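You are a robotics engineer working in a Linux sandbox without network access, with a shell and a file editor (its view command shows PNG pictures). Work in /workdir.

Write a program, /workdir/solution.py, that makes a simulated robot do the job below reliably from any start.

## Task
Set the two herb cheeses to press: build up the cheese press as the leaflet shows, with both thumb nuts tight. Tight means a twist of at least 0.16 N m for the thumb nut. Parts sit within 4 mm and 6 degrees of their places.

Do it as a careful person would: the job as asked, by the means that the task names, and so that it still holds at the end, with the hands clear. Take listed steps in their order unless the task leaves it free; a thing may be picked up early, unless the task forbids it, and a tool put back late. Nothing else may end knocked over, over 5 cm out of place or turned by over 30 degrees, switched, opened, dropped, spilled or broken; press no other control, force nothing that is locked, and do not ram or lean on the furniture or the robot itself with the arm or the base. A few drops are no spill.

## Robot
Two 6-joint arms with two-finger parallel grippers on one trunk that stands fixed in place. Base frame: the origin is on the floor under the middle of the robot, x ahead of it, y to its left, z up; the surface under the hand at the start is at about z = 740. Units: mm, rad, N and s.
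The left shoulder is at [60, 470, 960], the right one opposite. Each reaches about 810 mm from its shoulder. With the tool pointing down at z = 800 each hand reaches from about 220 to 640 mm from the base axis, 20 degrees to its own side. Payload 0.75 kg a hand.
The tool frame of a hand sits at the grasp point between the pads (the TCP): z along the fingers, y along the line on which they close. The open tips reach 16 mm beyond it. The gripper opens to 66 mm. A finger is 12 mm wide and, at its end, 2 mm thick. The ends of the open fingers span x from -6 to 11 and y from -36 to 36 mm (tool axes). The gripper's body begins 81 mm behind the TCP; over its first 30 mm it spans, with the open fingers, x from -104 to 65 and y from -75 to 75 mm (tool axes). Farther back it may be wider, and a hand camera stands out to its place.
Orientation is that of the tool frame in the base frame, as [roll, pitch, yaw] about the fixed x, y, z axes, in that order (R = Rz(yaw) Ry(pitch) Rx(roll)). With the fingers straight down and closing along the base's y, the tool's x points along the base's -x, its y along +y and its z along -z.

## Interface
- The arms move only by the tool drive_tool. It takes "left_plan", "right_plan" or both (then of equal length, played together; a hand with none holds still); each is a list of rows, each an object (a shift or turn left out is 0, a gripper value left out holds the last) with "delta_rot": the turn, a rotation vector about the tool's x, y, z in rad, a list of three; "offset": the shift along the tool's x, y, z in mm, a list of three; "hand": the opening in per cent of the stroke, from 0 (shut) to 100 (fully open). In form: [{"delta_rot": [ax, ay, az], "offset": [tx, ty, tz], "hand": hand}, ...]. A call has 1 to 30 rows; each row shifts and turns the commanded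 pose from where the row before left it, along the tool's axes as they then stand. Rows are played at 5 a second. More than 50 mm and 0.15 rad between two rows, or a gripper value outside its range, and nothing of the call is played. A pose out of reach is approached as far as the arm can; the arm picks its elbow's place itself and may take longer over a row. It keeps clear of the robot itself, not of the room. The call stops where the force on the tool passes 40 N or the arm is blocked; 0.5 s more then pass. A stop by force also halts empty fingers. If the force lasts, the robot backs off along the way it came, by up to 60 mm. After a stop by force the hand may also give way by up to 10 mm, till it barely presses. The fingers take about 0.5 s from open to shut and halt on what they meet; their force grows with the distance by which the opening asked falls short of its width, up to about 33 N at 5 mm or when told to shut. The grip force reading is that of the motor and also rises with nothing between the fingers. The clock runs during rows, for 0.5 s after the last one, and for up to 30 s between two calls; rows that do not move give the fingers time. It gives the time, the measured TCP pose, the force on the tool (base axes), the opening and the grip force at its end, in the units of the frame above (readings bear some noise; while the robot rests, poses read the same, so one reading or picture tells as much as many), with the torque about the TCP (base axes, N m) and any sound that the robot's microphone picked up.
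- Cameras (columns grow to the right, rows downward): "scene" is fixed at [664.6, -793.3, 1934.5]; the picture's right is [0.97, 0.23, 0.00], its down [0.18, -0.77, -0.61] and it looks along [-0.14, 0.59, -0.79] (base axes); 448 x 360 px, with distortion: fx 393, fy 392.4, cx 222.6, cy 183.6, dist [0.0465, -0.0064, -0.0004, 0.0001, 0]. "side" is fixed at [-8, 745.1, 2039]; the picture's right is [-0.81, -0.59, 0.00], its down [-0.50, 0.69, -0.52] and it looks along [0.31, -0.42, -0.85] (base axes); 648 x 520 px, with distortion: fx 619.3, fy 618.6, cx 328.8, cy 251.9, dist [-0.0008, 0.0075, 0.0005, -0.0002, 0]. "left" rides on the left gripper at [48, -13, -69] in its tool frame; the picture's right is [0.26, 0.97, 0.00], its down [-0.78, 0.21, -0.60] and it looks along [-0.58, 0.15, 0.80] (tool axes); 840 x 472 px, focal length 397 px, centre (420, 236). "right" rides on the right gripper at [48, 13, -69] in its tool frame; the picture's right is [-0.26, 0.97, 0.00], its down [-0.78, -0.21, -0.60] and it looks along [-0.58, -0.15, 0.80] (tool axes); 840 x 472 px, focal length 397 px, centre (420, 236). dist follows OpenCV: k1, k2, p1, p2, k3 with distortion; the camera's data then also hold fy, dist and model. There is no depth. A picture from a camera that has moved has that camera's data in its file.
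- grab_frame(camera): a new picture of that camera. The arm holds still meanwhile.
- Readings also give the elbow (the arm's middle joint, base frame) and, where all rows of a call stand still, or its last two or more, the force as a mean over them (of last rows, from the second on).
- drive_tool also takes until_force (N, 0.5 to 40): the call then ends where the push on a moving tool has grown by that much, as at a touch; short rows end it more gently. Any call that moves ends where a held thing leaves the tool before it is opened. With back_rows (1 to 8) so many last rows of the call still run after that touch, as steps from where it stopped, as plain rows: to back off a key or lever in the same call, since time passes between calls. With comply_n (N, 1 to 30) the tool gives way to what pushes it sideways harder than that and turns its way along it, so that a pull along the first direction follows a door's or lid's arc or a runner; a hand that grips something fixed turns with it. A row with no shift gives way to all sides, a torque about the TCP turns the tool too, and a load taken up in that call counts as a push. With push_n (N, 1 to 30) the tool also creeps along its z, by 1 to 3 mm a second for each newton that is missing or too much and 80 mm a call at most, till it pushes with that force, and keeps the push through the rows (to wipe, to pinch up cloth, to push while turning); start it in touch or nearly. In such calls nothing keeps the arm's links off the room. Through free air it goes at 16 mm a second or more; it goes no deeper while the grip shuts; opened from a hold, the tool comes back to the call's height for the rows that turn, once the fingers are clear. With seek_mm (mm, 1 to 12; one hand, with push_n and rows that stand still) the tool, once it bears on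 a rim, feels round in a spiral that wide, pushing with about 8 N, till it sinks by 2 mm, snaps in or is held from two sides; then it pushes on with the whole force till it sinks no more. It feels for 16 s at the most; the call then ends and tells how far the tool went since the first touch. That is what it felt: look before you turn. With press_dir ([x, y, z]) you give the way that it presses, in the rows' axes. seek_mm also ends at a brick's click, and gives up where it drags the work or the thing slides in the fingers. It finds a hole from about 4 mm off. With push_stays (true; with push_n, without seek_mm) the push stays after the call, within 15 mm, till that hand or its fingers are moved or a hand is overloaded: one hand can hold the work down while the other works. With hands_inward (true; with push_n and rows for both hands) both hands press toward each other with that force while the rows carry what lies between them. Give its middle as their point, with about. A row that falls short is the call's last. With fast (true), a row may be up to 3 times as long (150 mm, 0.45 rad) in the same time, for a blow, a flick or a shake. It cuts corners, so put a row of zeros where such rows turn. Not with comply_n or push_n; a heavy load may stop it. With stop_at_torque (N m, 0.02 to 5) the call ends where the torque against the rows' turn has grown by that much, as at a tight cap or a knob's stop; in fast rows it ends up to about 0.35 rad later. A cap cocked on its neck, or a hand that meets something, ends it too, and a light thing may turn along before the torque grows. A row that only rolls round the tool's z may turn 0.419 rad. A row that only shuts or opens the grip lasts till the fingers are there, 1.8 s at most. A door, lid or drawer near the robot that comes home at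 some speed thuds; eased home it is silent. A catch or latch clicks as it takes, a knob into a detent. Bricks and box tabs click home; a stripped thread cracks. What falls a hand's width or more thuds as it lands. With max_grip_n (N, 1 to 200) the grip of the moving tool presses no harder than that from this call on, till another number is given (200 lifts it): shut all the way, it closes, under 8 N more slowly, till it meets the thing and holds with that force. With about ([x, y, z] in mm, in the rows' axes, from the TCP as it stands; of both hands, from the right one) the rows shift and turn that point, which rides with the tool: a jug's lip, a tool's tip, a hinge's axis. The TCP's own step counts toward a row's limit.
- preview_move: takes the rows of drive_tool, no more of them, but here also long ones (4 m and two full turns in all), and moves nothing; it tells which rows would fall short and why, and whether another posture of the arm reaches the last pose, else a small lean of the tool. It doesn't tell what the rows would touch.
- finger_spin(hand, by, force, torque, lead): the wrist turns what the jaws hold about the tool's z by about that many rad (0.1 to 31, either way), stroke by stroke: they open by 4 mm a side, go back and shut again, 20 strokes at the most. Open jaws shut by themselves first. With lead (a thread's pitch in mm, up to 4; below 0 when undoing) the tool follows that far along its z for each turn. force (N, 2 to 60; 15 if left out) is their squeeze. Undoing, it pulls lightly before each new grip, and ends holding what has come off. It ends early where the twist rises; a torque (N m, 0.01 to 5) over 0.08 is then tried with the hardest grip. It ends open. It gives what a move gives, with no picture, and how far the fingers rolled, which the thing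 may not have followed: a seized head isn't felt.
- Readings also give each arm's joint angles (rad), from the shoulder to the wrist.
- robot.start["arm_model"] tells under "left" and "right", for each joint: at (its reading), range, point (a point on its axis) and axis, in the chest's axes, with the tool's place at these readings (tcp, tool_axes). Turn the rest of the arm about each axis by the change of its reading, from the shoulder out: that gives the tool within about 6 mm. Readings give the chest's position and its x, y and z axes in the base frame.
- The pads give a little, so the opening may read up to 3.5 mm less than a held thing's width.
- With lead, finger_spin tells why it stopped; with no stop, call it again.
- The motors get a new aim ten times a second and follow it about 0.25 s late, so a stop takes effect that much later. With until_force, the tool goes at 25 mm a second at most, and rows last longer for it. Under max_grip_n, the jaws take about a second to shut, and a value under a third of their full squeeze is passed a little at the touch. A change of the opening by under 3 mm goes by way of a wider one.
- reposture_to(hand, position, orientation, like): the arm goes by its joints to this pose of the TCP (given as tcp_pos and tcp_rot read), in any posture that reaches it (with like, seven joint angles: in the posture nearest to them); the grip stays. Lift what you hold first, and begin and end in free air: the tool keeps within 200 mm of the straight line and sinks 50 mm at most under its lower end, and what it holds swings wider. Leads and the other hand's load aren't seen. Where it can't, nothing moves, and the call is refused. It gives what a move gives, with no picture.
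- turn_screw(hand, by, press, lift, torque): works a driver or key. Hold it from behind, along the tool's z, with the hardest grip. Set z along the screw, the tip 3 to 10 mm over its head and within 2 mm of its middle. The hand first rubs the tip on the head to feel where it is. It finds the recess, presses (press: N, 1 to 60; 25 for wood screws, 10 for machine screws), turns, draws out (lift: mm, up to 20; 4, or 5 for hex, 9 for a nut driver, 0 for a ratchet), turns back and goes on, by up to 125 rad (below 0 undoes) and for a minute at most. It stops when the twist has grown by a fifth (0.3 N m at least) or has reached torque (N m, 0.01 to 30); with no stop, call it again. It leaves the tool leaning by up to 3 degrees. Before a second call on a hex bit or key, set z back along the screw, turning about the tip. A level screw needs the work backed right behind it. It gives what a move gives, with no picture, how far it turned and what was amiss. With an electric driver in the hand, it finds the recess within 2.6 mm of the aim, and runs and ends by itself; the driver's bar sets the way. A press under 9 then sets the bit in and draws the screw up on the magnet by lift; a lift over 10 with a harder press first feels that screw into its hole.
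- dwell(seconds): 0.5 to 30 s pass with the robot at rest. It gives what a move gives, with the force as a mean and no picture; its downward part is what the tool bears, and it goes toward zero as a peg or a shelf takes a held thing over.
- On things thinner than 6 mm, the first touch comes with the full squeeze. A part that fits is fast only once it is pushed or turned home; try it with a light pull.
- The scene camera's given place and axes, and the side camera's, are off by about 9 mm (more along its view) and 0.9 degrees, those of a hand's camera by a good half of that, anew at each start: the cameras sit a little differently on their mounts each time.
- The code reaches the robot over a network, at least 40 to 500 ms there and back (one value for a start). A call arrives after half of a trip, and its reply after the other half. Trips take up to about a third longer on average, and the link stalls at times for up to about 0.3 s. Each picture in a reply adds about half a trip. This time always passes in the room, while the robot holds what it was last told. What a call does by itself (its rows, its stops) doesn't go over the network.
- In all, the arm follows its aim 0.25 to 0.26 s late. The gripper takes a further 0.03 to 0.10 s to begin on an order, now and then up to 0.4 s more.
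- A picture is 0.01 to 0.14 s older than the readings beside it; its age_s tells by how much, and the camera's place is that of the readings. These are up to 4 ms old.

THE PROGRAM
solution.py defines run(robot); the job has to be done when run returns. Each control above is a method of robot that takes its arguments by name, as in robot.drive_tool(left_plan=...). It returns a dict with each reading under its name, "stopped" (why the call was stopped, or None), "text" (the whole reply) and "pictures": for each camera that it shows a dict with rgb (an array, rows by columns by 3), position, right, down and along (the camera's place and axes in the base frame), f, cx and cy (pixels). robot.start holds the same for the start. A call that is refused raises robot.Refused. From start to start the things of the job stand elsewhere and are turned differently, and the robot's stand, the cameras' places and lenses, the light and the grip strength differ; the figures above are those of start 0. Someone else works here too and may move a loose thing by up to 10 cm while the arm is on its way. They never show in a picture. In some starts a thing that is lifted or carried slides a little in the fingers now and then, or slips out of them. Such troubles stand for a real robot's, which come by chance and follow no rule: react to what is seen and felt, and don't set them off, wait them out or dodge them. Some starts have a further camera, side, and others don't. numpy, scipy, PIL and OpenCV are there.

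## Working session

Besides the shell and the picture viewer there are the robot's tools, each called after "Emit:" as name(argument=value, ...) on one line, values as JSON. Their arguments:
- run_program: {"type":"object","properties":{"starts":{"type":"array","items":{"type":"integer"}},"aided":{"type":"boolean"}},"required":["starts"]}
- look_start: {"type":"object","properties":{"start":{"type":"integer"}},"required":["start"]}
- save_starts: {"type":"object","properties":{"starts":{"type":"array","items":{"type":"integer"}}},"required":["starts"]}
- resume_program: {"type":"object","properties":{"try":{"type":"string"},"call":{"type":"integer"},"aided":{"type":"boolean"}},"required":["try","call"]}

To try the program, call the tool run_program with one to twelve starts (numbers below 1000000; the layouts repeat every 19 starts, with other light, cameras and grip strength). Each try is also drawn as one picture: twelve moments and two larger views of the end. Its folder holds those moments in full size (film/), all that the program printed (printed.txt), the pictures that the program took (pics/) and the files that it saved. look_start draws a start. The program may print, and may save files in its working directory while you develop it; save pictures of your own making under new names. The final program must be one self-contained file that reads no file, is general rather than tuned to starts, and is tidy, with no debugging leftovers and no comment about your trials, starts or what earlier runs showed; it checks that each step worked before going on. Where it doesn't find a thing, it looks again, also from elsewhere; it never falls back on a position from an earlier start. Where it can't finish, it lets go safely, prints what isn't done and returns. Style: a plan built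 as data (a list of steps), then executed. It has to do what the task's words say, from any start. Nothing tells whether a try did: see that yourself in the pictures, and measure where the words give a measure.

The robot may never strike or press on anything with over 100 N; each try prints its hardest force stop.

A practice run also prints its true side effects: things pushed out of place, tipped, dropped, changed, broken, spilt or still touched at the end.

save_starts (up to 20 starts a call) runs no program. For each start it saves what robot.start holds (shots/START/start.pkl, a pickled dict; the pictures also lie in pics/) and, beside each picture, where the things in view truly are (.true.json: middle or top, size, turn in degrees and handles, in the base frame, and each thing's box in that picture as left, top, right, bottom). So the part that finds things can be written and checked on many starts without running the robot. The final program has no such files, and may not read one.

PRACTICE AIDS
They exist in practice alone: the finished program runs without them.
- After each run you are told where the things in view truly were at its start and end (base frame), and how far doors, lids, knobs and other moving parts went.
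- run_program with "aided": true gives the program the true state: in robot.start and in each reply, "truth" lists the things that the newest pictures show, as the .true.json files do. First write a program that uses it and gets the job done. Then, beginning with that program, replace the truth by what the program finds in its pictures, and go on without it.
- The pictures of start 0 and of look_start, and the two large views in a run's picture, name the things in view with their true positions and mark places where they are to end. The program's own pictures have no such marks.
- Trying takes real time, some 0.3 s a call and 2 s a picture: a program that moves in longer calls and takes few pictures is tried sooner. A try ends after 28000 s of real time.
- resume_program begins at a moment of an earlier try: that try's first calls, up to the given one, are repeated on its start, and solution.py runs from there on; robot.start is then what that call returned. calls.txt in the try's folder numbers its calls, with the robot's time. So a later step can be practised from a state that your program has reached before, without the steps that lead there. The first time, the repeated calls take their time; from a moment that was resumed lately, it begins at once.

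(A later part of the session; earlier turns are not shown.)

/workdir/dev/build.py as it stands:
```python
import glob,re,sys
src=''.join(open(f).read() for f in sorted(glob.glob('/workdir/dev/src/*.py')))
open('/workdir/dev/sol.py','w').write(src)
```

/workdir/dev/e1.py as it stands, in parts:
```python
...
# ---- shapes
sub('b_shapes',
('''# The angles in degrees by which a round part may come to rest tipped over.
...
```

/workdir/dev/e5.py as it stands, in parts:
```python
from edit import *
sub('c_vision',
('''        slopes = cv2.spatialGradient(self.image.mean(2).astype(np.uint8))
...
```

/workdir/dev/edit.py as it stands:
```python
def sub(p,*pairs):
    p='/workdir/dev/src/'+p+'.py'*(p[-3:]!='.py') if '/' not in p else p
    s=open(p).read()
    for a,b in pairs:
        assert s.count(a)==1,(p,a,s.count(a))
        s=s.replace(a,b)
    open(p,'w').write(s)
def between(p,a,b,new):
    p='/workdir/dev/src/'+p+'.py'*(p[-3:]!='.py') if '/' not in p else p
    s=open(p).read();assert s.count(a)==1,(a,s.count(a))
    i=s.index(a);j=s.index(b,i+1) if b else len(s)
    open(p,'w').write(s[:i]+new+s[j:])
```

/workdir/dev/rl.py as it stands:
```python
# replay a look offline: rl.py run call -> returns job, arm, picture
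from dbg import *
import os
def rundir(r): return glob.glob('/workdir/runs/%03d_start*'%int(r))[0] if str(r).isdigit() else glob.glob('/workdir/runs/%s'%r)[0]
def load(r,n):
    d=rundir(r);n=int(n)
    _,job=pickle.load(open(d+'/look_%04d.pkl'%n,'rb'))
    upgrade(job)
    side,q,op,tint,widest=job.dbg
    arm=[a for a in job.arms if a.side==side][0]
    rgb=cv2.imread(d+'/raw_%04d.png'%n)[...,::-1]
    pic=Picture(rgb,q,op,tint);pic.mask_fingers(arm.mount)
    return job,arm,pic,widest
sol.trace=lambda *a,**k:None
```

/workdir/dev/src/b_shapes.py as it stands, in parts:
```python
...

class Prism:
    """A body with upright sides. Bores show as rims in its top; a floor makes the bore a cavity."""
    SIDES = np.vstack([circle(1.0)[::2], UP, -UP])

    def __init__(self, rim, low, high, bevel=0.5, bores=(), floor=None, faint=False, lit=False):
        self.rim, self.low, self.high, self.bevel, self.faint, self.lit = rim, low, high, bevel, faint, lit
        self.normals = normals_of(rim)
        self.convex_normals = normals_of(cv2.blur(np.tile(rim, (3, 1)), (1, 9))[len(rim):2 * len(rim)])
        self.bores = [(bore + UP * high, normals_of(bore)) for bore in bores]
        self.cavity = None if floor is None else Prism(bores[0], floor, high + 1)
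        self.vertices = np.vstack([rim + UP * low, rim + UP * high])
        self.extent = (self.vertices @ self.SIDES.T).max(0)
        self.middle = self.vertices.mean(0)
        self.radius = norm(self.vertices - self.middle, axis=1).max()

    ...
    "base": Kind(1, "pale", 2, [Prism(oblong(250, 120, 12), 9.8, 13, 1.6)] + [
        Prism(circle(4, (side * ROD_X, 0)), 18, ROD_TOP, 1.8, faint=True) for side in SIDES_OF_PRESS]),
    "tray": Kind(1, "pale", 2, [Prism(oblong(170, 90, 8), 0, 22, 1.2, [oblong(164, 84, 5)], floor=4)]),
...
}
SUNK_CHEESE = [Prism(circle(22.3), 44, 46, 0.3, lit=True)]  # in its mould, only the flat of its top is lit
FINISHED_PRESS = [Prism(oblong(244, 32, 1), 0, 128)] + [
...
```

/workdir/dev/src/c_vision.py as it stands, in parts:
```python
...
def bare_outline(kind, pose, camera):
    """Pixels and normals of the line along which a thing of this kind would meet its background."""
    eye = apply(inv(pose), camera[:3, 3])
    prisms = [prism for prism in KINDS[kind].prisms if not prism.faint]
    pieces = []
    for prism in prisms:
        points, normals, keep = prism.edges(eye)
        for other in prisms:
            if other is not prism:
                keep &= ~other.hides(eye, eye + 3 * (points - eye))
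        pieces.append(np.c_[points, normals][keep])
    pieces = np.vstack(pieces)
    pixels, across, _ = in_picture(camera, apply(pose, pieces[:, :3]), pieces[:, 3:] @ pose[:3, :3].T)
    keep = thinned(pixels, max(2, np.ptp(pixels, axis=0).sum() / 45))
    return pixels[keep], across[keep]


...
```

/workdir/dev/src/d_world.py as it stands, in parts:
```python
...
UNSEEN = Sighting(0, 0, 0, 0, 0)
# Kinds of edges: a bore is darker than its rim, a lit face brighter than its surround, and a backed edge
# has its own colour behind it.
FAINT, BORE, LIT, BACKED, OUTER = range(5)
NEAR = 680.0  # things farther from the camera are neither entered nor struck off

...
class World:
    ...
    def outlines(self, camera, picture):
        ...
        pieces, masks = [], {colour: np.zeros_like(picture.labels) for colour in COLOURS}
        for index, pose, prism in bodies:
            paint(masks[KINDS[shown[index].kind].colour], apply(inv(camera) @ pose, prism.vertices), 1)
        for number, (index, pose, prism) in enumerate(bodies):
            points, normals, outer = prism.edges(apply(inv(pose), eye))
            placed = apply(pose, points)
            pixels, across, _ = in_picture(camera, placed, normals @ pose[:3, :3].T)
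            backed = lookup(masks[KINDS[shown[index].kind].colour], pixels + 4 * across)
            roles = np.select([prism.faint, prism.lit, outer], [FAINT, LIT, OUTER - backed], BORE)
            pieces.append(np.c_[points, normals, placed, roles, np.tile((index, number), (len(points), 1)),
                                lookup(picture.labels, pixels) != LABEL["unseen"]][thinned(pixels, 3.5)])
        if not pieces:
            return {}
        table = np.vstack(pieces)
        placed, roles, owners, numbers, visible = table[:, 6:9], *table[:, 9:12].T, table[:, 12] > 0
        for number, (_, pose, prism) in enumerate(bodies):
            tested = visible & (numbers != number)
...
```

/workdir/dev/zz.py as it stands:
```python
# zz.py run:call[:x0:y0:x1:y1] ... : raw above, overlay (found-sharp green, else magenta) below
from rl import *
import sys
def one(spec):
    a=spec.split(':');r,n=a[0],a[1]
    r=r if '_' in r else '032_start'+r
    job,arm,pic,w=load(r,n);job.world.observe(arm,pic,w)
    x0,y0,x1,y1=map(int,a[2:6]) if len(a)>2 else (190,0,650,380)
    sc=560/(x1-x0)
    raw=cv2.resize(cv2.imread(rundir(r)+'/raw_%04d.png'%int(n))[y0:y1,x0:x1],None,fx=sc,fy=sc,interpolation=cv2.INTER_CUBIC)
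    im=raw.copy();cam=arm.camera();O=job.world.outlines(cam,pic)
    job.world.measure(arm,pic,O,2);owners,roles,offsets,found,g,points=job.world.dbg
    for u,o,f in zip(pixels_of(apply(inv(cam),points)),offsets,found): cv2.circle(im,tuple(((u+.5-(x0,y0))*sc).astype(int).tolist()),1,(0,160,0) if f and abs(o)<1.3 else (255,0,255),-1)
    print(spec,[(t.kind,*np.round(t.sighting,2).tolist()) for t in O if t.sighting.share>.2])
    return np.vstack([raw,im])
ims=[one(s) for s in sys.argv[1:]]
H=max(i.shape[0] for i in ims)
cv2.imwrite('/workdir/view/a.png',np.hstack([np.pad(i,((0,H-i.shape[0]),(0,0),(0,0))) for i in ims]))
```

```bash
cd /workdir/dev; sed -i 's/roles = np.select(\[prism.faint, prism.lit, outer\], \[FAINT, LIT, OUTER - backed\], BORE)/roles = np.where(outer, OUTER - backed, BORE) if prism.role is None else np.full(len(points), prism.role)/' src/d_world.py; cat > /tmp/e.py <<'EOF'
import sys; sys.path.insert(0,'/workdir/dev')
from edit import *
sub('d_world',
("# Kinds of edges: a bore is darker than its rim, a lit face brighter than its surround, and a backed edge\n# has its own colour behind it.\nFAINT, BORE, LIT, BACKED, OUTER = range(5)\n",""))
sub('b_shapes',
("floor=None, faint=False, lit=False):\n        self.rim, self.low, self.high, self.bevel, self.faint, self.lit = rim, low, high, bevel, faint, lit",
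 "floor=None, role=None):\n        self.rim, self.low, self.high, self.bevel, self.role = rim, low, high, bevel, role"),
("lit=True","role=LIT"),
("class Prism:\n",'''# Roles of edges: a bore is darker than its rim, a lit face is brighter than its surround, and a backed
# edge has its own colour behind it.
FAINT, BORE, LIT, BACKED, OUTER = range(5)


class Prism:
'''))
sub('c_vision',("if not prism.faint]","if prism.role != FAINT]"))
EOF
python3 /tmp/e.py; sed -i 's/faint=True/role=FAINT/' src/b_shapes.py; grep -n "faint" src/*; python3 build.py; export OMP_NUM_THREADS=1; (timeout 280 python3 t52.py old > a.out 2>&1 & timeout 280 python3 t52.py 0.4,0.8 > b.out 2>&1; wait); cat a.out b.out
```

```text
21:337 m 5 0.75; 21:401 m 7 0.94; 21:464 c 7 0.86; 21:509 c 6 0.91; 23:360 m 7 0.61; 23:452 m 4 0.62; 23:538 m 3 0.41; 24:252 m 4 0.84; 24:361 m 3 0.80; 24:405 m 3 0.37; 24:492 m 5 0.80; 24:545 c 4 0.71; 24:598 c 5 0.88; 26:261 m 7 0.70; 26:339 m 5 0.90; 26:384 c 7 0.91; 26:432 c 7 0.82; 30:188 m 5 0.81; 30:233 m 6 0.79; 30:280 c 2 0.83; 31:268 m 7 0.87; 31:317 m 7 0.77; 31:370 c 7 0.79; 31:419 c 2 0.66; 
old {'mould': array([5.2 , 0.73]), 'cheese': array([5.22, 0.82])}
21:337 m 7 0.78; 21:401 m 7 0.94; 21:464 c 7 0.88; 21:509 c 7 0.89; 23:360 m 7 0.63; 23:452 m 5 0.61; 23:538 m 7 0.39; 24:252 m 4 0.80; 24:361 m 7 0.78; 24:405 m 6 0.40; 24:492 m 7 0.87; 24:545 c 4 0.70; 24:598 c 6 0.85; 26:261 m 7 0.70; 26:339 m 7 0.90; 26:384 c 7 0.89; 26:432 c 7 0.86; 30:188 m 7 0.80; 30:233 m 7 0.78; 30:280 c 4 0.85; 31:268 m 7 0.86; 31:317 m 7 0.75; 31:370 c 7 0.79; 31:419 c 3 0.77; 
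0.4,0.8 {'mould': array([6.6 , 0.73]), 'cheese': array([5.78, 0.83])}
```

```bash
cd /workdir/dev; OMP_NUM_THREADS=1 python3 zz.py 034_start23:538:250:0:600:300 034_start24:405:250:0:600:300 034_start31:419:250:0:600:300 | cut -c1-100; grep -E "^(39|40)[0-9] " ../runs/034_start24/trace.txt | grep -v lower | cut -c1-200
```

```text
034_start23:538:250:0:600:300 [('follower', 0.41, 0.55, 0.94, 0.94, 4.8), ('base', 0.76, 0.75, 1.0, 
034_start24:405:250:0:600:300 [('bar', 0.21, 0.83, 1.0, 1.0, 8.8), ('spring', 1.0, 0.85, 1.0, 1.0, 1
034_start31:419:250:0:600:300 [('bar', 0.75, 0.83, 0.98, 0.98, 48.6), ('spring', 1.0, 0.82, 1.0, 1.0
397 truth kind=mould err=[-0.34 -0.16 9.00] yaw=0.00 tilt=(180.00 0.14) inhand=[7.76 -0.20 12.09] base=True
397 held sighting=(0.47 0.91 0.79 0.66 15.80) at=[43.98 -0.36 26.56] axis=[-0.93 0.01 -0.38] press=(0.26 0.44 0.66 0.66 -16.40)
397 placed short=-3.12 error=[0.23 -0.52 -3.10] tilt=0.14
400 lift moved=[1.34 -0.25 29.98] flip=[-4.63 -25.92 16.27 2.49 2.59 -8.48] way=[-0.11 -35.94 11.51 2.66 10.13 -22.41]
405 seat sighting=(0.84 0.37 1.00 1.00 -16.60) error=[0.06 -0.16 -0.25]
```

View /workdir/view/a.png

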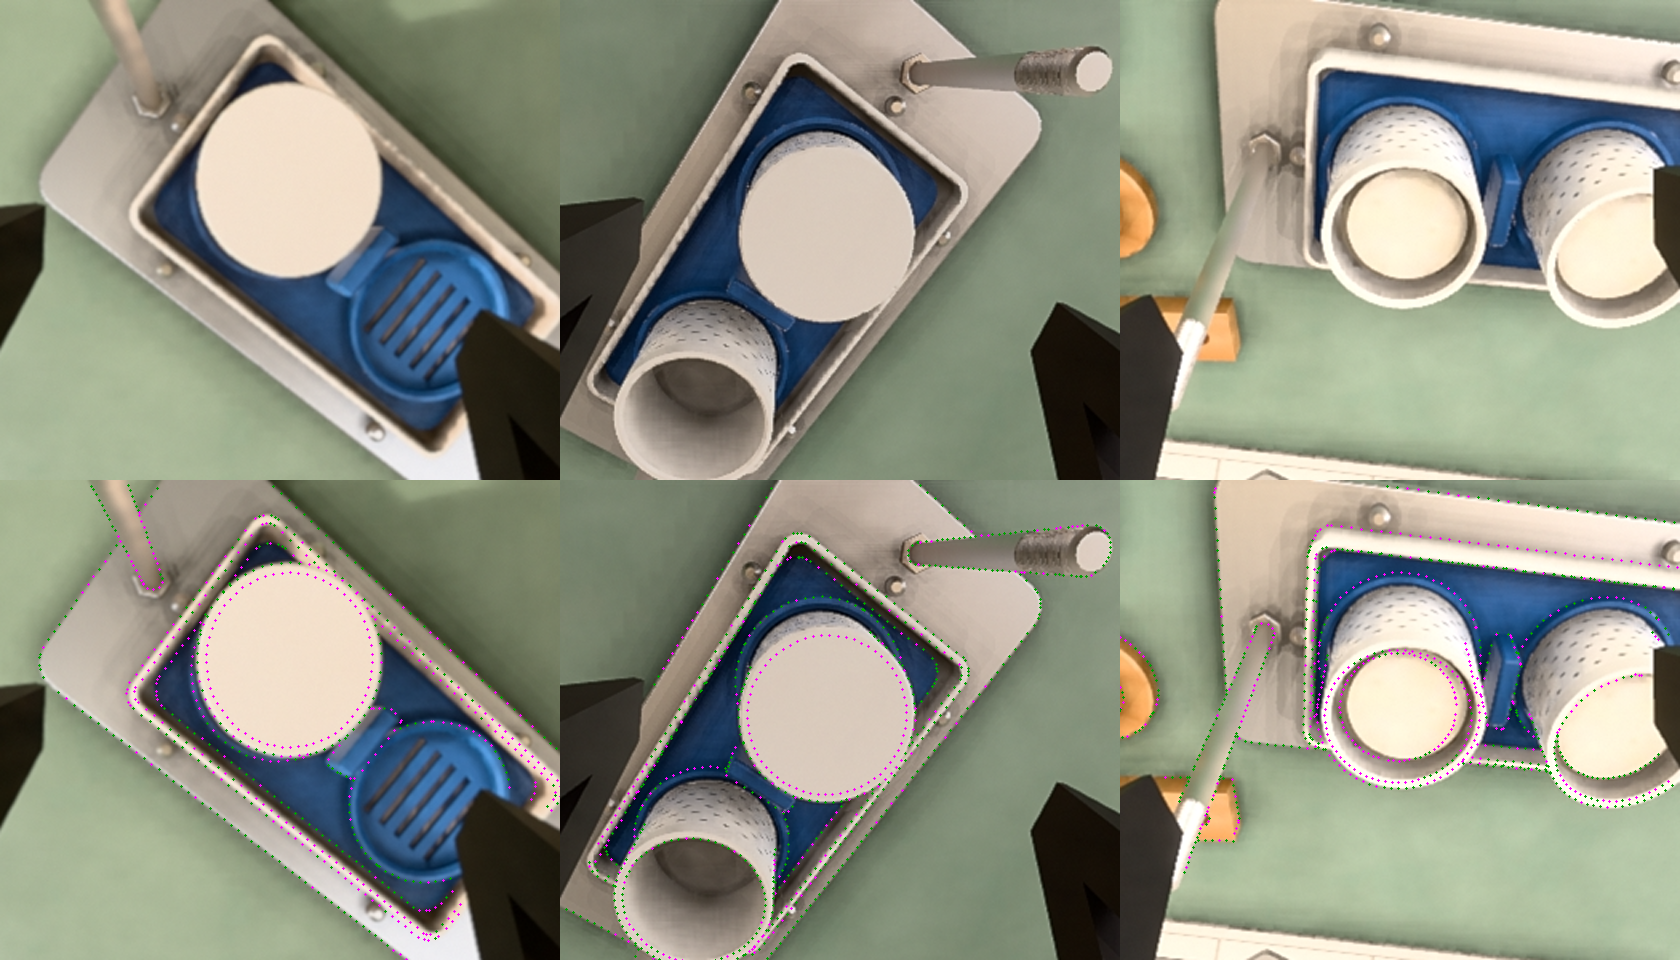

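```bash
cd /workdir/runs; grep -v -E " (lower|lift|truth|guess) " 034_start24/trace.txt | awk '/fit the first nut/{p=1} p' | cut -c1-170 | head -90
```

```text
975 step name=fit the first nut t=1667.90 cpu=211.39 wall=1555.49
975 plan arm=right cost=4.10 direct=True tilt=22.00 slant=(0 0 0) at=[631.51 -405.21 739.86] lie=0.21
979 hover sighting=(0.43 0.66 1.00 0.98 13.40) moved=[-0.10 -0.06 0.00]
984 hover sighting=(0.65 0.70 1.00 0.98 27.40) moved=[-1.70 0.09 -0.01]
993 down short=-0.28
994 shut opening=30.60
997 held sighting=(0.58 0.81 1.00 1.00 35.40) at=[3.00 -0.04 22.35] axis=[-0.37 -0.01 -0.93] press=(1.54 0.69 0.96 0.96 36.60)
1008 held sighting=(0.58 0.85 1.00 1.00 39.00) at=[2.99 -0.05 22.34] axis=[-0.37 -0.00 -0.93] press=(1.59 0.70 0.99 0.99 46.00)
1016 held sighting=(0.59 0.86 1.00 1.00 39.40) at=[3.01 -0.04 22.38] axis=[-0.37 -0.01 -0.93] press=(1.49 0.77 0.97 0.97 53.60)
1016 placed short=0.37 error=[-0.13 -0.32 0.43] tilt=0.21
1023 seat sighting=(1.28 0.73 1.00 0.97 48.00) error=[-0.12 -0.06 0.48]
1023 step name=fit the second nut t=1736.50 cpu=216.05 wall=1608.13
1023 plan arm=right cost=6.36 direct=True tilt=-31.00 slant=(0 0 0) at=[475.98 -316.07 740.06] lie=0.21
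1027 hover sighting=(0.63 0.92 1.00 1.00 39.40) moved=[0.58 -0.26 0.00]
1034 hover sighting=(0.59 0.67 1.00 1.00 19.20) moved=[0.10 -0.15 0.00]
1041 down short=-1.11
1042 shut opening=30.80
1046 held sighting=(0.49 0.86 1.00 1.00 29.40) at=[-1.16 -0.03 20.30] axis=[0.50 -0.00 -0.86] press=(1.13 0.85 0.97 0.96 86.40)
1052 held sighting=(0.49 0.87 1.00 1.00 30.40) at=[-1.24 -0.03 20.33] axis=[0.51 -0.00 -0.86] press=(1.22 0.82 0.92 0.92 83.80)
1067 held sighting=(0.49 0.79 1.00 1.00 24.40) at=[-1.08 -0.11 20.51] axis=[0.51 0.01 -0.86] press=(1.21 0.80 0.94 0.94 80.80)
1067 placed short=0.94 error=[0.10 -0.12 0.84] tilt=0.42
1076 seat sighting=(1.28 0.80 1.00 1.00 52.60) error=[-0.09 -0.02 0.13]
1076 step name=tighten the first nut t=1823.70 cpu=220.89 wall=1671.15
1076 arc arm=right n=17 tilt=22.00
1080 nut sighting=(0.61 0.84 1.00 1.00 38.00) at=[-105.09 -0.07 178.67]
1093 stroke stopped=False twist=0.08 force=[-3.20 -5.80 1.10] off=[0.48 0.31 -2.01]
1099 stroke stopped=False twist=0.11 force=[-1.40 -4.10 0.20] off=[0.53 0.01 -3.09]
1103 stroke stopped=False twist=0.08 force=[-4.30 -5.50 -0.10] off=[0.23 0.32 1.95]
1107 stroke stopped=False twist=0.05 force=[-3.00 -4.80 -1.60] off=[-0.45 -0.00 0.05]
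1111 nut sighting=(0.61 0.72 1.00 0.99 27.40) at=[-105.08 -0.07 176.75]
1129 stroke stopped=False twist=0.05 force=[-2.30 -3.80 1.90] off=[0.82 -0.12 -1.05]
1133 stroke stopped=False twist=0.10 force=[-4.40 -6.10 -0.10] off=[1.61 -0.02 -2.14]
1137 stroke stopped=False twist=0.04 force=[-2.80 -5.90 0.60] off=[1.74 -0.23 -0.84]
1142 stroke stopped=False twist=0.09 force=[-2.30 -4.30 -0.50] off=[1.28 -0.11 -1.89]
1146 nut sighting=(0.61 0.72 1.00 1.00 27.40) at=[-105.07 -0.05 175.00]
1163 stroke stopped=False twist=0.08 force=[-3.60 -5.20 -0.20] off=[0.91 -0.09 -2.04]
1167 stroke stopped=False twist=0.12 force=[-2.40 -5.40 -0.90] off=[0.70 -0.62 -2.87]
1173 SETBACK why=the right hand does not settle around the nut
1173 arc arm=right n=18 tilt=22.00
1176 nut sighting=(0.63 0.71 1.00 0.96 27.20) at=[-105.07 -0.03 174.30]
1197 stroke stopped=False twist=0.09 force=[-0.30 -2.70 -1.40] off=[0.75 0.46 -2.25]
1201 stroke stopped=False twist=0.11 force=[-4.30 -6.10 0.80] off=[0.75 0.53 -2.63]
1205 stroke stopped=False twist=0.07 force=[-1.50 -4.40 0.20] off=[0.82 0.36 -2.37]
1210 stroke stopped=False twist=0.10 force=[-2.40 -3.50 -0.40] off=[0.72 0.21 -2.97]
1214 nut sighting=(0.61 0.81 1.00 1.00 35.80) at=[-105.08 -0.01 172.46]
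1233 stroke stopped=False twist=0.13 force=[-2.00 -4.70 -0.50] off=[0.70 -0.40 0.17]
1238 stroke stopped=False twist=0.10 force=[-4.00 -6.80 -0.30] off=[0.36 -0.15 0.77]
1244 SETBACK why=the right hand does not settle around the nut
1244 arc arm=right n=18 tilt=22.00
1247 nut sighting=(0.60 0.83 1.00 0.96 37.80) at=[-105.08 -0.01 171.59]
1264 stroke stopped=False twist=0.12 force=[-2.30 -4.60 0.10] off=[0.32 0.12 0.42]
1268 STOPPED why=stopped in row 28 (right hand): the torque grew by the amount asked; the commanded pose is
1268 stroke stopped=True twist=-0.20 force=[0.80 0.50 -1.20] off=[0.21 0.23 0.63]
1274 nut sighting=(0.61 0.83 1.00 0.95 37.40) at=[-105.07 0.02 170.99]
1288 wring twist=0.23 slid=[0.14 -0.02 0.20]
1289 wring twist=0.23 slid=[0.09 -0.04 0.19]
1290 wring twist=0.16 slid=[0.23 0.03 0.07]
1291 wring twist=0.32 slid=[0.21 0.03 0.02]
1292 wring twist=0.24 slid=[0.18 0.10 0.00]
1293 wring twist=0.29 slid=[0.25 0.09 0.01]
1294 wring twist=0.31 slid=[0.20 0.08 0.02]
1295 wring twist=0.33 slid=[0.06 0.25 -0.01]
1296 wring twist=0.31 slid=[0.13 0.23 -0.04]
1297 wring twist=0.50 slid=[0.12 0.21 -0.02]
1298 step name=tighten the second nut t=2260.60 cpu=229.36 wall=2031.29
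1298 arc arm=left n=45 tilt=0.00
1302 nut sighting=(0.62 0.86 1.00 1.00 39.60) at=[104.89 -0.02 179.00]
1319 stroke stopped=False twist=0.03 force=[2.20 -3.90 3.80] off=[1.17 -1.59 1.57]
1323 SETBACK why=the fingers missed the nut
1324 arc arm=left n=45 tilt=0.00
1328 nut sighting=(0.62 0.27 0.24 0.03 -72.00) at=[104.90 -0.06 178.39]
1328 SETBACK why=the nut is not seen on its rod
1328 arc arm=left n=45 tilt=0.00
1331 nut sighting=(0.62 0.27 0.22 0.00 -72.60) at=[104.89 -0.06 178.00]
1331 SETBACK why=the nut is not seen on its rod
1331 arc arm=left n=45 tilt=0.00
1334 nut sighting=(0.61 0.32 0.22 0.00 -68.60) at=[104.87 -0.06 177.77]
1334 SETBACK why=the nut is not seen on its rod
1334 arc arm=left n=45 tilt=0.00
1337 nut sighting=(0.61 0.26 0.22 0.01 -73.60) at=[104.87 -0.05 178.20]
1337 SETBACK why=the nut is not seen on its rod
1337 arc arm=left n=45 tilt=0.00
1340 nut sighting=(0.61 0.28 0.24 0.03 -71.00) at=[104.87 -0.05 177.72]
1340 SETBACK why=the nut is not seen on its rod
```

```bash
cd /workdir/runs; grep -E "^13[01][0-9] |^132[0-4] " 034_start24/trace.txt | cut -c1-170; sed -n '1302,1326p' 034_start24/calls.txt | cut -c1-200; grep -h -E " (arc|nut|stroke) " 034_start*/trace.txt | awk '/ arc /{a=$0;k=0} / nut /{if(k==0)b=$0} / stroke /{k++; if(k==1 && b ~ /17[789]\.[0-9]*\]/) {sub(/.*at=/,"",b); print a, b, $0}}' | cut -c1-200
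```

```text
1302 nut sighting=(0.62 0.86 1.00 1.00 39.60) at=[104.89 -0.02 179.00]
1303 lower height=45.02 astray=1.66 force=[-1.20 2.80 -0.30]
1304 lower height=32.48 astray=2.18 force=[-0.10 -0.40 1.40]
1305 lower height=24.02 astray=0.82 force=[0.40 -0.10 0.90]
1306 lower height=19.81 astray=0.91 force=[0.10 -0.70 1.20]
1307 lower height=18.31 astray=0.60 force=[0.10 -0.80 0.70]
1308 lower height=15.90 astray=0.60 force=[0.00 -0.50 2.30]
1309 lower height=12.60 astray=1.21 force=[0.20 -0.50 2.00]
1310 lower height=9.39 astray=1.55 force=[0.00 -1.10 1.80]
1311 lower height=5.90 astray=0.43 force=[-0.20 -0.30 1.80]
1312 lower height=2.39 astray=0.68 force=[-0.30 -1.10 1.60]
1313 lower height=-1.28 astray=0.58 force=[0.30 0.30 0.60]
1319 stroke stopped=False twist=0.03 force=[2.20 -3.90 3.80] off=[1.17 -1.59 1.57]
1323 SETBACK why=the fingers missed the nut
1324 arc arm=left n=45 tilt=0.00
1302 2276.7 s grab_frame
1303 2278.8 s drive_tool
1304 2280.0 s drive_tool
1305 2280.9 s drive_tool
1306 2281.9 s drive_tool
1307 2282.8 s drive_tool
1308 2283.8 s drive_tool
1309 2284.8 s drive_tool
1310 2285.8 s drive_tool
1311 2286.8 s drive_tool
1312 2287.8 s drive_tool
1313 2288.7 s drive_tool
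1314 2293.9 s drive_tool
1315 2294.8 s drive_tool
1316 2295.8 s drive_tool
1317 2297.7 s drive_tool
1318 2304.5 s drive_tool
1319 2308.0 s drive_tool
1320 2309.3 s drive_tool
1321 2316.2 s drive_tool
1322 2319.8 s drive_tool
1323 2321.2 s drive_tool
1324 2322.5 s drive_tool
1325 2330.8 s drive_tool
1326 2332.4 s drive_tool
962 arc arm=right n=45 tilt=0.00 [-105.19 -0.00 179.22] 981 stroke stopped=False twist=0.09 force=[0.40 2.50 -0.40] off=[0.30 -0.27 -2.99]
1087 arc arm=right n=45 tilt=0.00 [105.23 0.04 178.30] 1106 stroke stopped=False twist=0.09 force=[-0.80 -0.10 -1.00] off=[-0.62 -0.70 -1.12]
930 arc arm=right n=45 tilt=0.00 [-104.92 -0.11 179.20] 949 stroke stopped=False twist=0.07 force=[0.60 1.10 0.30] off=[-0.04 -0.41 -3.07]
1056 arc arm=right n=16 tilt=22.00 [105.19 0.01 178.69] 1072 stroke stopped=False twist=0.07 force=[-5.50 -5.80 -1.00] off=[-0.57 0.34 0.38]
1076 arc arm=right n=17 tilt=22.00 [-105.09 -0.07 178.67] 1093 stroke stopped=False twist=0.08 force=[-3.20 -5.80 1.10] off=[0.48 0.31 -2.01]
1298 arc arm=left n=45 tilt=0.00 [104.89 -0.02 179.00] 1319 stroke stopped=False twist=0.03 force=[2.20 -3.90 3.80] off=[1.17 -1.59 1.57]
826 arc arm=right n=45 tilt=0.00 [-106.24 0.19 178.47] 849 stroke stopped=False twist=0.03 force=[2.30 1.40 1.90] off=[0.49 0.62 -1.05]
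964 arc arm=left n=21 tilt=12.00 [104.57 0.05 178.84] 981 stroke stopped=False twist=0.10 force=[-3.40 4.10 -1.60] off=[0.27 -0.62 -0.50]
961 arc arm=right n=45 tilt=0.00 [-105.13 -0.16 178.82] 979 stroke stopped=False twist=0.06 force=[3.30 3.30 -1.10] off=[0.15 -0.13 -2.41]
1081 arc arm=left n=18 tilt=31.00 [104.84 0.22 178.02] 1100 stroke stopped=False twist=0.09 force=[-6.20 2.70 0.30] off=[-0.69 -0.22 -0.91]
834 arc arm=right n=45 tilt=0.00 [-105.30 -0.10 178.90] 855 stroke stopped=False twist=0.04 force=[1.00 3.20 1.00] off=[0.37 0.53 -2.51]
967 arc arm=left n=45 tilt=0.00 [105.18 -0.33 178.18] 985 stroke stopped=False twist=0.08 force=[3.10 -2.40 -2.30] off=[0.77 -0.31 0.42]
961 arc arm=right n=45 tilt=0.00 [-105.18 0.03 178.92] 980 stroke stopped=False twist=0.06 force=[3.90 3.30 -2.90] off=[0.51 0.64 -0.37]
1085 arc arm=left n=18 tilt=22.00 [104.96 -0.14 179.10] 1104 stroke stopped=False twist=0.07 force=[-4.00 3.70 0.10] off=[0.83 -0.89 -1.52]
828 arc arm=right n=13 tilt=31.00 [-105.01 0.04 178.43] 849 stroke stopped=False twist=0.07 force=[-4.00 -6.10 0.20] off=[0.33 0.17 -0.85]
1062 arc arm=left n=46 tilt=0.00 [105.01 0.01 178.81] 1084 stroke stopped=False twist=0.01 force=[0.10 -1.30 2.20] off=[1.46 -0.78 1.41]
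```

```bash
cd /workdir/runs; f(){ echo == $1; grep -v -E " (lower|lift|guess|hover) " 034_start$1/trace.txt | awk -v a="$2" -v b="$3" '$0~a{p=1} $0~b{p=0} p' | sed 's/ press=.*//;s/ inhand.*//' | cut -c1-150 | head -${4:-40}; }; f 21 "fit the tray" "fit the grid" 44; f 23 "fit the grid" "fit the first mould" 44
```

```text
== 21
47 step name=fit the tray t=131.50 cpu=17.84 wall=126.67
47 plan arm=left cost=4.15 direct=True tilt=0.00 slant=(0 0 0) at=[385.63 301.12 740.37] lie=0.70
66 down short=-0.38
67 shut opening=2.20
71 truth kind=tray err=[-0.05 -0.37 0.93] yaw=0.19 tilt=(0.00 0.33)
71 held sighting=(0.05 0.62 0.88 0.88 1.00) at=[3.22 43.44 22.62] axis=[0.01 0.00 -1.00]
75 truth kind=tray err=[-0.51 0.15 1.64] yaw=-0.27 tilt=(1.00 1.35)
75 held sighting=(0.05 0.75 0.88 0.88 3.00) at=[3.28 43.41 22.52] axis=[0.01 0.01 -1.00]
85 jiggle force=[-0.30 -1.00 4.90]
86 truth kind=tray err=[-1.03 -0.67 1.66] yaw=-0.11 tilt=(0.00 0.40)
86 held sighting=(0.05 0.62 0.88 0.88 1.00) at=[3.33 43.39 22.45] axis=[0.01 0.01 -1.00]
93 jiggle force=[-1.60 2.70 -1.20]
99 truth kind=tray err=[-0.25 -0.36 1.53] yaw=-0.26 tilt=(0.00 0.34)
99 held sighting=(0.05 0.75 0.88 0.88 3.00) at=[3.35 43.38 22.43] axis=[0.01 0.01 -1.00]
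111 jiggle force=[-4.60 5.20 5.90]
112 truth kind=tray err=[-0.43 -0.37 1.82] yaw=-0.29 tilt=(0.00 0.55)
112 held sighting=(0.05 0.81 0.88 0.88 4.00) at=[3.37 43.37 22.37] axis=[0.01 0.01 -1.00]
112 placed short=3.54 error=[1.35 -0.74 3.58] tilt=0.55
115 truth kind=tray err=[-0.76 -0.54 0.54] yaw=0.40 tilt=(0.00 0.10)
115 held sighting=(0.05 0.75 0.88 0.88 3.00) at=[3.38 43.36 22.35] axis=[0.01 0.01 -1.00]
120 truth kind=tray err=[-0.72 -0.38 1.28] yaw=0.37 tilt=(1.00 0.49)
120 held sighting=(0.05 0.62 0.88 0.88 1.00) at=[3.39 43.35 22.32] axis=[0.01 0.01 -1.00]
128 jiggle force=[-2.60 5.50 4.50]
129 truth kind=tray err=[-0.78 -1.01 1.24] yaw=-0.64 tilt=(0.00 0.40)
129 held sighting=(0.05 0.81 0.88 0.88 4.00) at=[3.39 43.34 22.31] axis=[0.01 0.01 -1.00]
135 jiggle force=[-2.10 3.10 -1.60]
139 truth kind=tray err=[-0.99 -1.09 1.34] yaw=-0.92 tilt=(0.00 0.48)
139 held sighting=(0.05 0.62 0.88 0.88 1.00) at=[3.37 43.34 22.30] axis=[0.01 0.01 -1.00]
152 jiggle force=[-2.80 4.80 3.10]
154 truth kind=tray err=[-1.03 -1.03 2.20] yaw=-0.88 tilt=(0.00 0.15)
154 held sighting=(0.05 0.75 0.88 0.88 3.00) at=[3.35 43.35 22.27] axis=[0.01 0.01 -1.00]
154 placed short=3.23 error=[2.06 -0.05 3.20] tilt=0.15
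157 truth kind=tray err=[-1.13 -0.64 1.10] yaw=0.25 tilt=(0.00 0.15)
157 held sighting=(0.05 0.81 0.88 0.88 4.00) at=[3.36 43.34 22.23] axis=[0.01 0.01 -1.00]
161 truth kind=tray err=[-0.74 -1.16 0.85] yaw=0.39 tilt=(1.00 0.53)
161 held sighting=(0.05 0.81 0.88 0.88 4.00) at=[3.36 43.34 22.18] axis=[0.01 0.01 -1.00]
168 jiggle force=[-3.50 4.30 7.60]
169 truth kind=tray err=[-0.71 -0.57 -3.31] yaw=-1.09 tilt=(0.00 0.89)
169 held sighting=(0.05 0.06 0.88 0.88 -8.00) at=[3.36 43.34 22.17] axis=[0.01 0.01 -1.00]
169 placed short=8.67 error=[1.58 -0.64 8.72] tilt=0.89
172 truth kind=tray err=[0.33 -1.38 -3.61] yaw=-0.27 tilt=(1.00 0.15)
172 held sighting=(0.05 0.06 0.88 0.88 -8.00) at=[3.35 43.36 22.40] axis=[0.01 0.01 -1.00]
176 truth kind=tray err=[-0.36 -0.27 -2.63] yaw=-0.27 tilt=(1.00 0.62)
176 held sighting=(0.05 0.06 0.88 0.88 -8.00) at=[3.35 43.36 22.41] axis=[0.01 0.01 -1.00]
== 23
233 step name=fit the grid t=395.50 cpu=54.54 wall=356.95
233 plan arm=left cost=5.79 direct=True tilt=31.00 slant=(0 0 0) at=[590.19 189.51 740.02] lie=0.22
252 down short=-4.44
253 shut opening=23.50
255 SETBACK why=the fingers missed the grid
262 examined spot=[590.18 189.83 750.00] found=[587.84 195.45 742.47] axis=[0.00 0.00 1.00]
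262 plan arm=left cost=7.27 direct=True tilt=31.00 slant=(0 0 0) at=[587.84 195.44 740.22] lie=0.18
282 down short=-1.32
283 shut opening=6.90
286 truth kind=grid err=[0.59 -0.78 4.67] yaw=-0.44 tilt=(1.00 2.01)
286 held sighting=(0.31 0.67 0.95 0.95 13.60) at=[11.71 0.02 28.66] axis=[-0.49 -0.00 -0.87]
290 truth kind=grid err=[-0.12 0.02 4.21] yaw=-0.51 tilt=(1.00 0.54)
290 held sighting=(0.30 0.58 0.95 0.95 8.00) at=[11.75 0.00 28.54] axis=[-0.49 0.00 -0.87]
304 truth kind=grid err=[0.27 0.63 4.37] yaw=0.29 tilt=(0.00 0.32)
304 held sighting=(0.22 0.51 0.91 0.91 0.80) at=[11.43 0.14 28.72] axis=[-0.50 -0.01 -0.87]
304 placed short=0.70 error=[-0.55 -2.41 0.80] tilt=0.32
311 seat sighting=(1.27 0.62 0.96 0.96 38.40) error=[-0.29 -2.51 0.82]
315 doubt hoped=(2.25 0.55 0.96 0.96 43.80) rival=(2.44 0.60 0.96 0.96 64.80) error=[-0.27 -2.16 0.66]
```

```bash
cd /workdir/runs; grep -v -E " (lower|lift|guess|hover|held) " 034_start21/trace.txt | awk '$1>176 && $1<300' | sed 's/ press=.*//;s/ inhand.*//' | cut -c1-150; awk '$1>75 && $1<113' 034_start21/trace.txt | grep -E "lower|jiggle"| cut -c1-100; cd ../dev;  OMP_NUM_THREADS=1 python3 zz.py 034_start21:75:0:0:840:472 034_start21:112:0:0:840:472 034_start21:154:0:0:840:472 | cut -c1-300
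```

```text
185 jiggle force=[-1.70 2.20 7.10]
186 truth kind=tray err=[-0.98 -1.06 -2.85] yaw=-1.30 tilt=(0.00 0.33)
186 placed short=8.29 error=[2.00 -0.13 8.25] tilt=0.33
187 SETBACK why=the tray does not go into its place
190 truth kind=tray err=[0.14 -1.84 -3.06] yaw=0.11 tilt=(1.00 0.98)
196 set short=7.94 level=True
201 plan arm=left cost=6.37 direct=True tilt=0.00 slant=(0 0 0) at=[260.20 209.13 740.04] lie=0.51
220 down short=0.37
221 shut opening=2.10
225 truth kind=tray err=[-0.07 -0.86 4.91] yaw=-0.40 tilt=(1.00 0.26)
230 truth kind=tray err=[-0.56 -0.52 3.61] yaw=-0.16 tilt=(1.00 0.21)
238 truth kind=tray err=[-0.82 -0.06 7.84] yaw=-0.37 tilt=(3.00 0.13)
238 placed short=1.74 error=[-0.15 0.01 1.56] tilt=0.13
246 seat sighting=(1.41 0.83 1.00 1.00 131.20) error=[-0.02 -0.29 0.27]
246 step name=fit the grid t=423.00 cpu=31.38 wall=351.16
246 plan arm=left cost=3.42 direct=True tilt=12.00 slant=(0 0 0) at=[517.80 139.78 740.13] lie=0.38
264 down short=-0.70
265 shut opening=6.90
269 truth kind=grid err=[-0.32 0.23 3.58] yaw=-0.45 tilt=(2.00 1.80)
271 truth kind=grid err=[-0.22 0.15 4.43] yaw=0.03 tilt=(1.00 0.92)
284 truth kind=grid err=[-0.11 0.07 4.28] yaw=0.25 tilt=(0.00 0.56)
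284 placed short=0.57 error=[1.85 -1.04 1.06] tilt=0.56
291 seat sighting=(1.37 0.88 1.00 1.00 111.80) error=[2.13 -1.15 1.13]
291 step name=fit the first mould t=488.30 cpu=36.73 wall=405.14
291 plan arm=right cost=3.82 direct=True tilt=22.00 slant=(0 0 0) at=[320.88 83.43 739.76] lie=0.55
76 lower height=18.63 astray=0.99 force=[-0.70 2.20 0.20]
77 lower height=17.80 astray=2.01 force=[-1.00 -1.10 0.00]
78 lower height=15.31 astray=1.86 force=[-0.20 -1.80 0.30]
79 lower height=11.80 astray=1.25 force=[0.70 -3.10 -0.80]
80 lower height=10.32 astray=0.79 force=[0.70 -1.30 -0.80]
81 lower height=9.38 astray=0.72 force=[-0.10 0.00 0.50]
82 lower height=6.59 astray=0.72 force=[-0.70 0.10 1.00]
83 lower height=3.86 astray=1.54 force=[-2.80 5.60 3.70]
84 lower height=3.76 astray=1.34 force=[-2.80 6.70 8.40]
85 jiggle force=[-0.30 -1.00 4.90]
85 lower height=3.81 astray=0.55 force=[-0.30 -1.00 4.90]
87 lower height=3.68 astray=1.24 force=[0.50 -4.40 -1.80]
88 lower height=3.77 astray=1.33 force=[1.20 -0.50 -1.20]
89 lower height=4.15 astray=0.57 force=[0.30 -1.40 -1.20]
90 lower height=4.26 astray=1.05 force=[-1.70 1.90 -0.60]
91 lower height=4.27 astray=1.27 force=[-1.20 3.60 2.90]
92 lower height=3.97 astray=1.41 force=[-1.60 3.10 6.10]
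93 jiggle force=[-1.60 2.70 -1.20]
93 lower height=6.33 astray=1.77 force=[-1.60 2.70 -1.20]
94 lower height=6.22 astray=1.62 force=[-0.50 0.60 -0.30]
95 lower height=6.22 astray=1.65 force=[-0.90 1.90 2.00]
96 lower height=5.12 astray=1.25 force=[-1.00 3.00 0.20]
97 lower height=4.16 astray=1.44 force=[-2.80 6.10 2.40]
98 lower height=3.96 astray=1.55 force=[-1.80 4.30 6.80]
100 lower height=12.77 astray=1.89 force=[-0.20 -0.10 -2.90]
101 lower height=13.53 astray=1.00 force=[0.40 1.20 -2.40]
102 lower height=15.16 astray=1.78 force=[-0.50 3.60 -1.10]
103 lower height=15.13 astray=4.89 force=[2.20 -3.10 -1.70]
104 lower height=11.85 astray=2.37 force=[1.30 -1.10 -0.50]
105 lower height=11.08 astray=1.92 force=[-3.10 3.90 -0.70]
106 lower height=8.48 astray=0.53 force=[-2.80 4.90 0.60]
107 lower height=8.29 astray=0.63 force=[-2.60 2.60 -0.50]
108 lower height=5.75 astray=1.27 force=[-1.20 2.40 0.90]
109 lower height=3.86 astray=1.54 force=[-2.70 3.70 3.60]
110 lower height=3.66 astray=1.63 force=[-2.70 3.40 7.80]
111 jiggle force=[-4.60 5.20 5.90]
111 lower height=3.54 astray=1.57 force=[-4.60 5.20 5.90]
034_start21:75:0:0:840:472 []
034_start21:112:0:0:840:472 []
034_start21:154:0:0:840:472 []
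```

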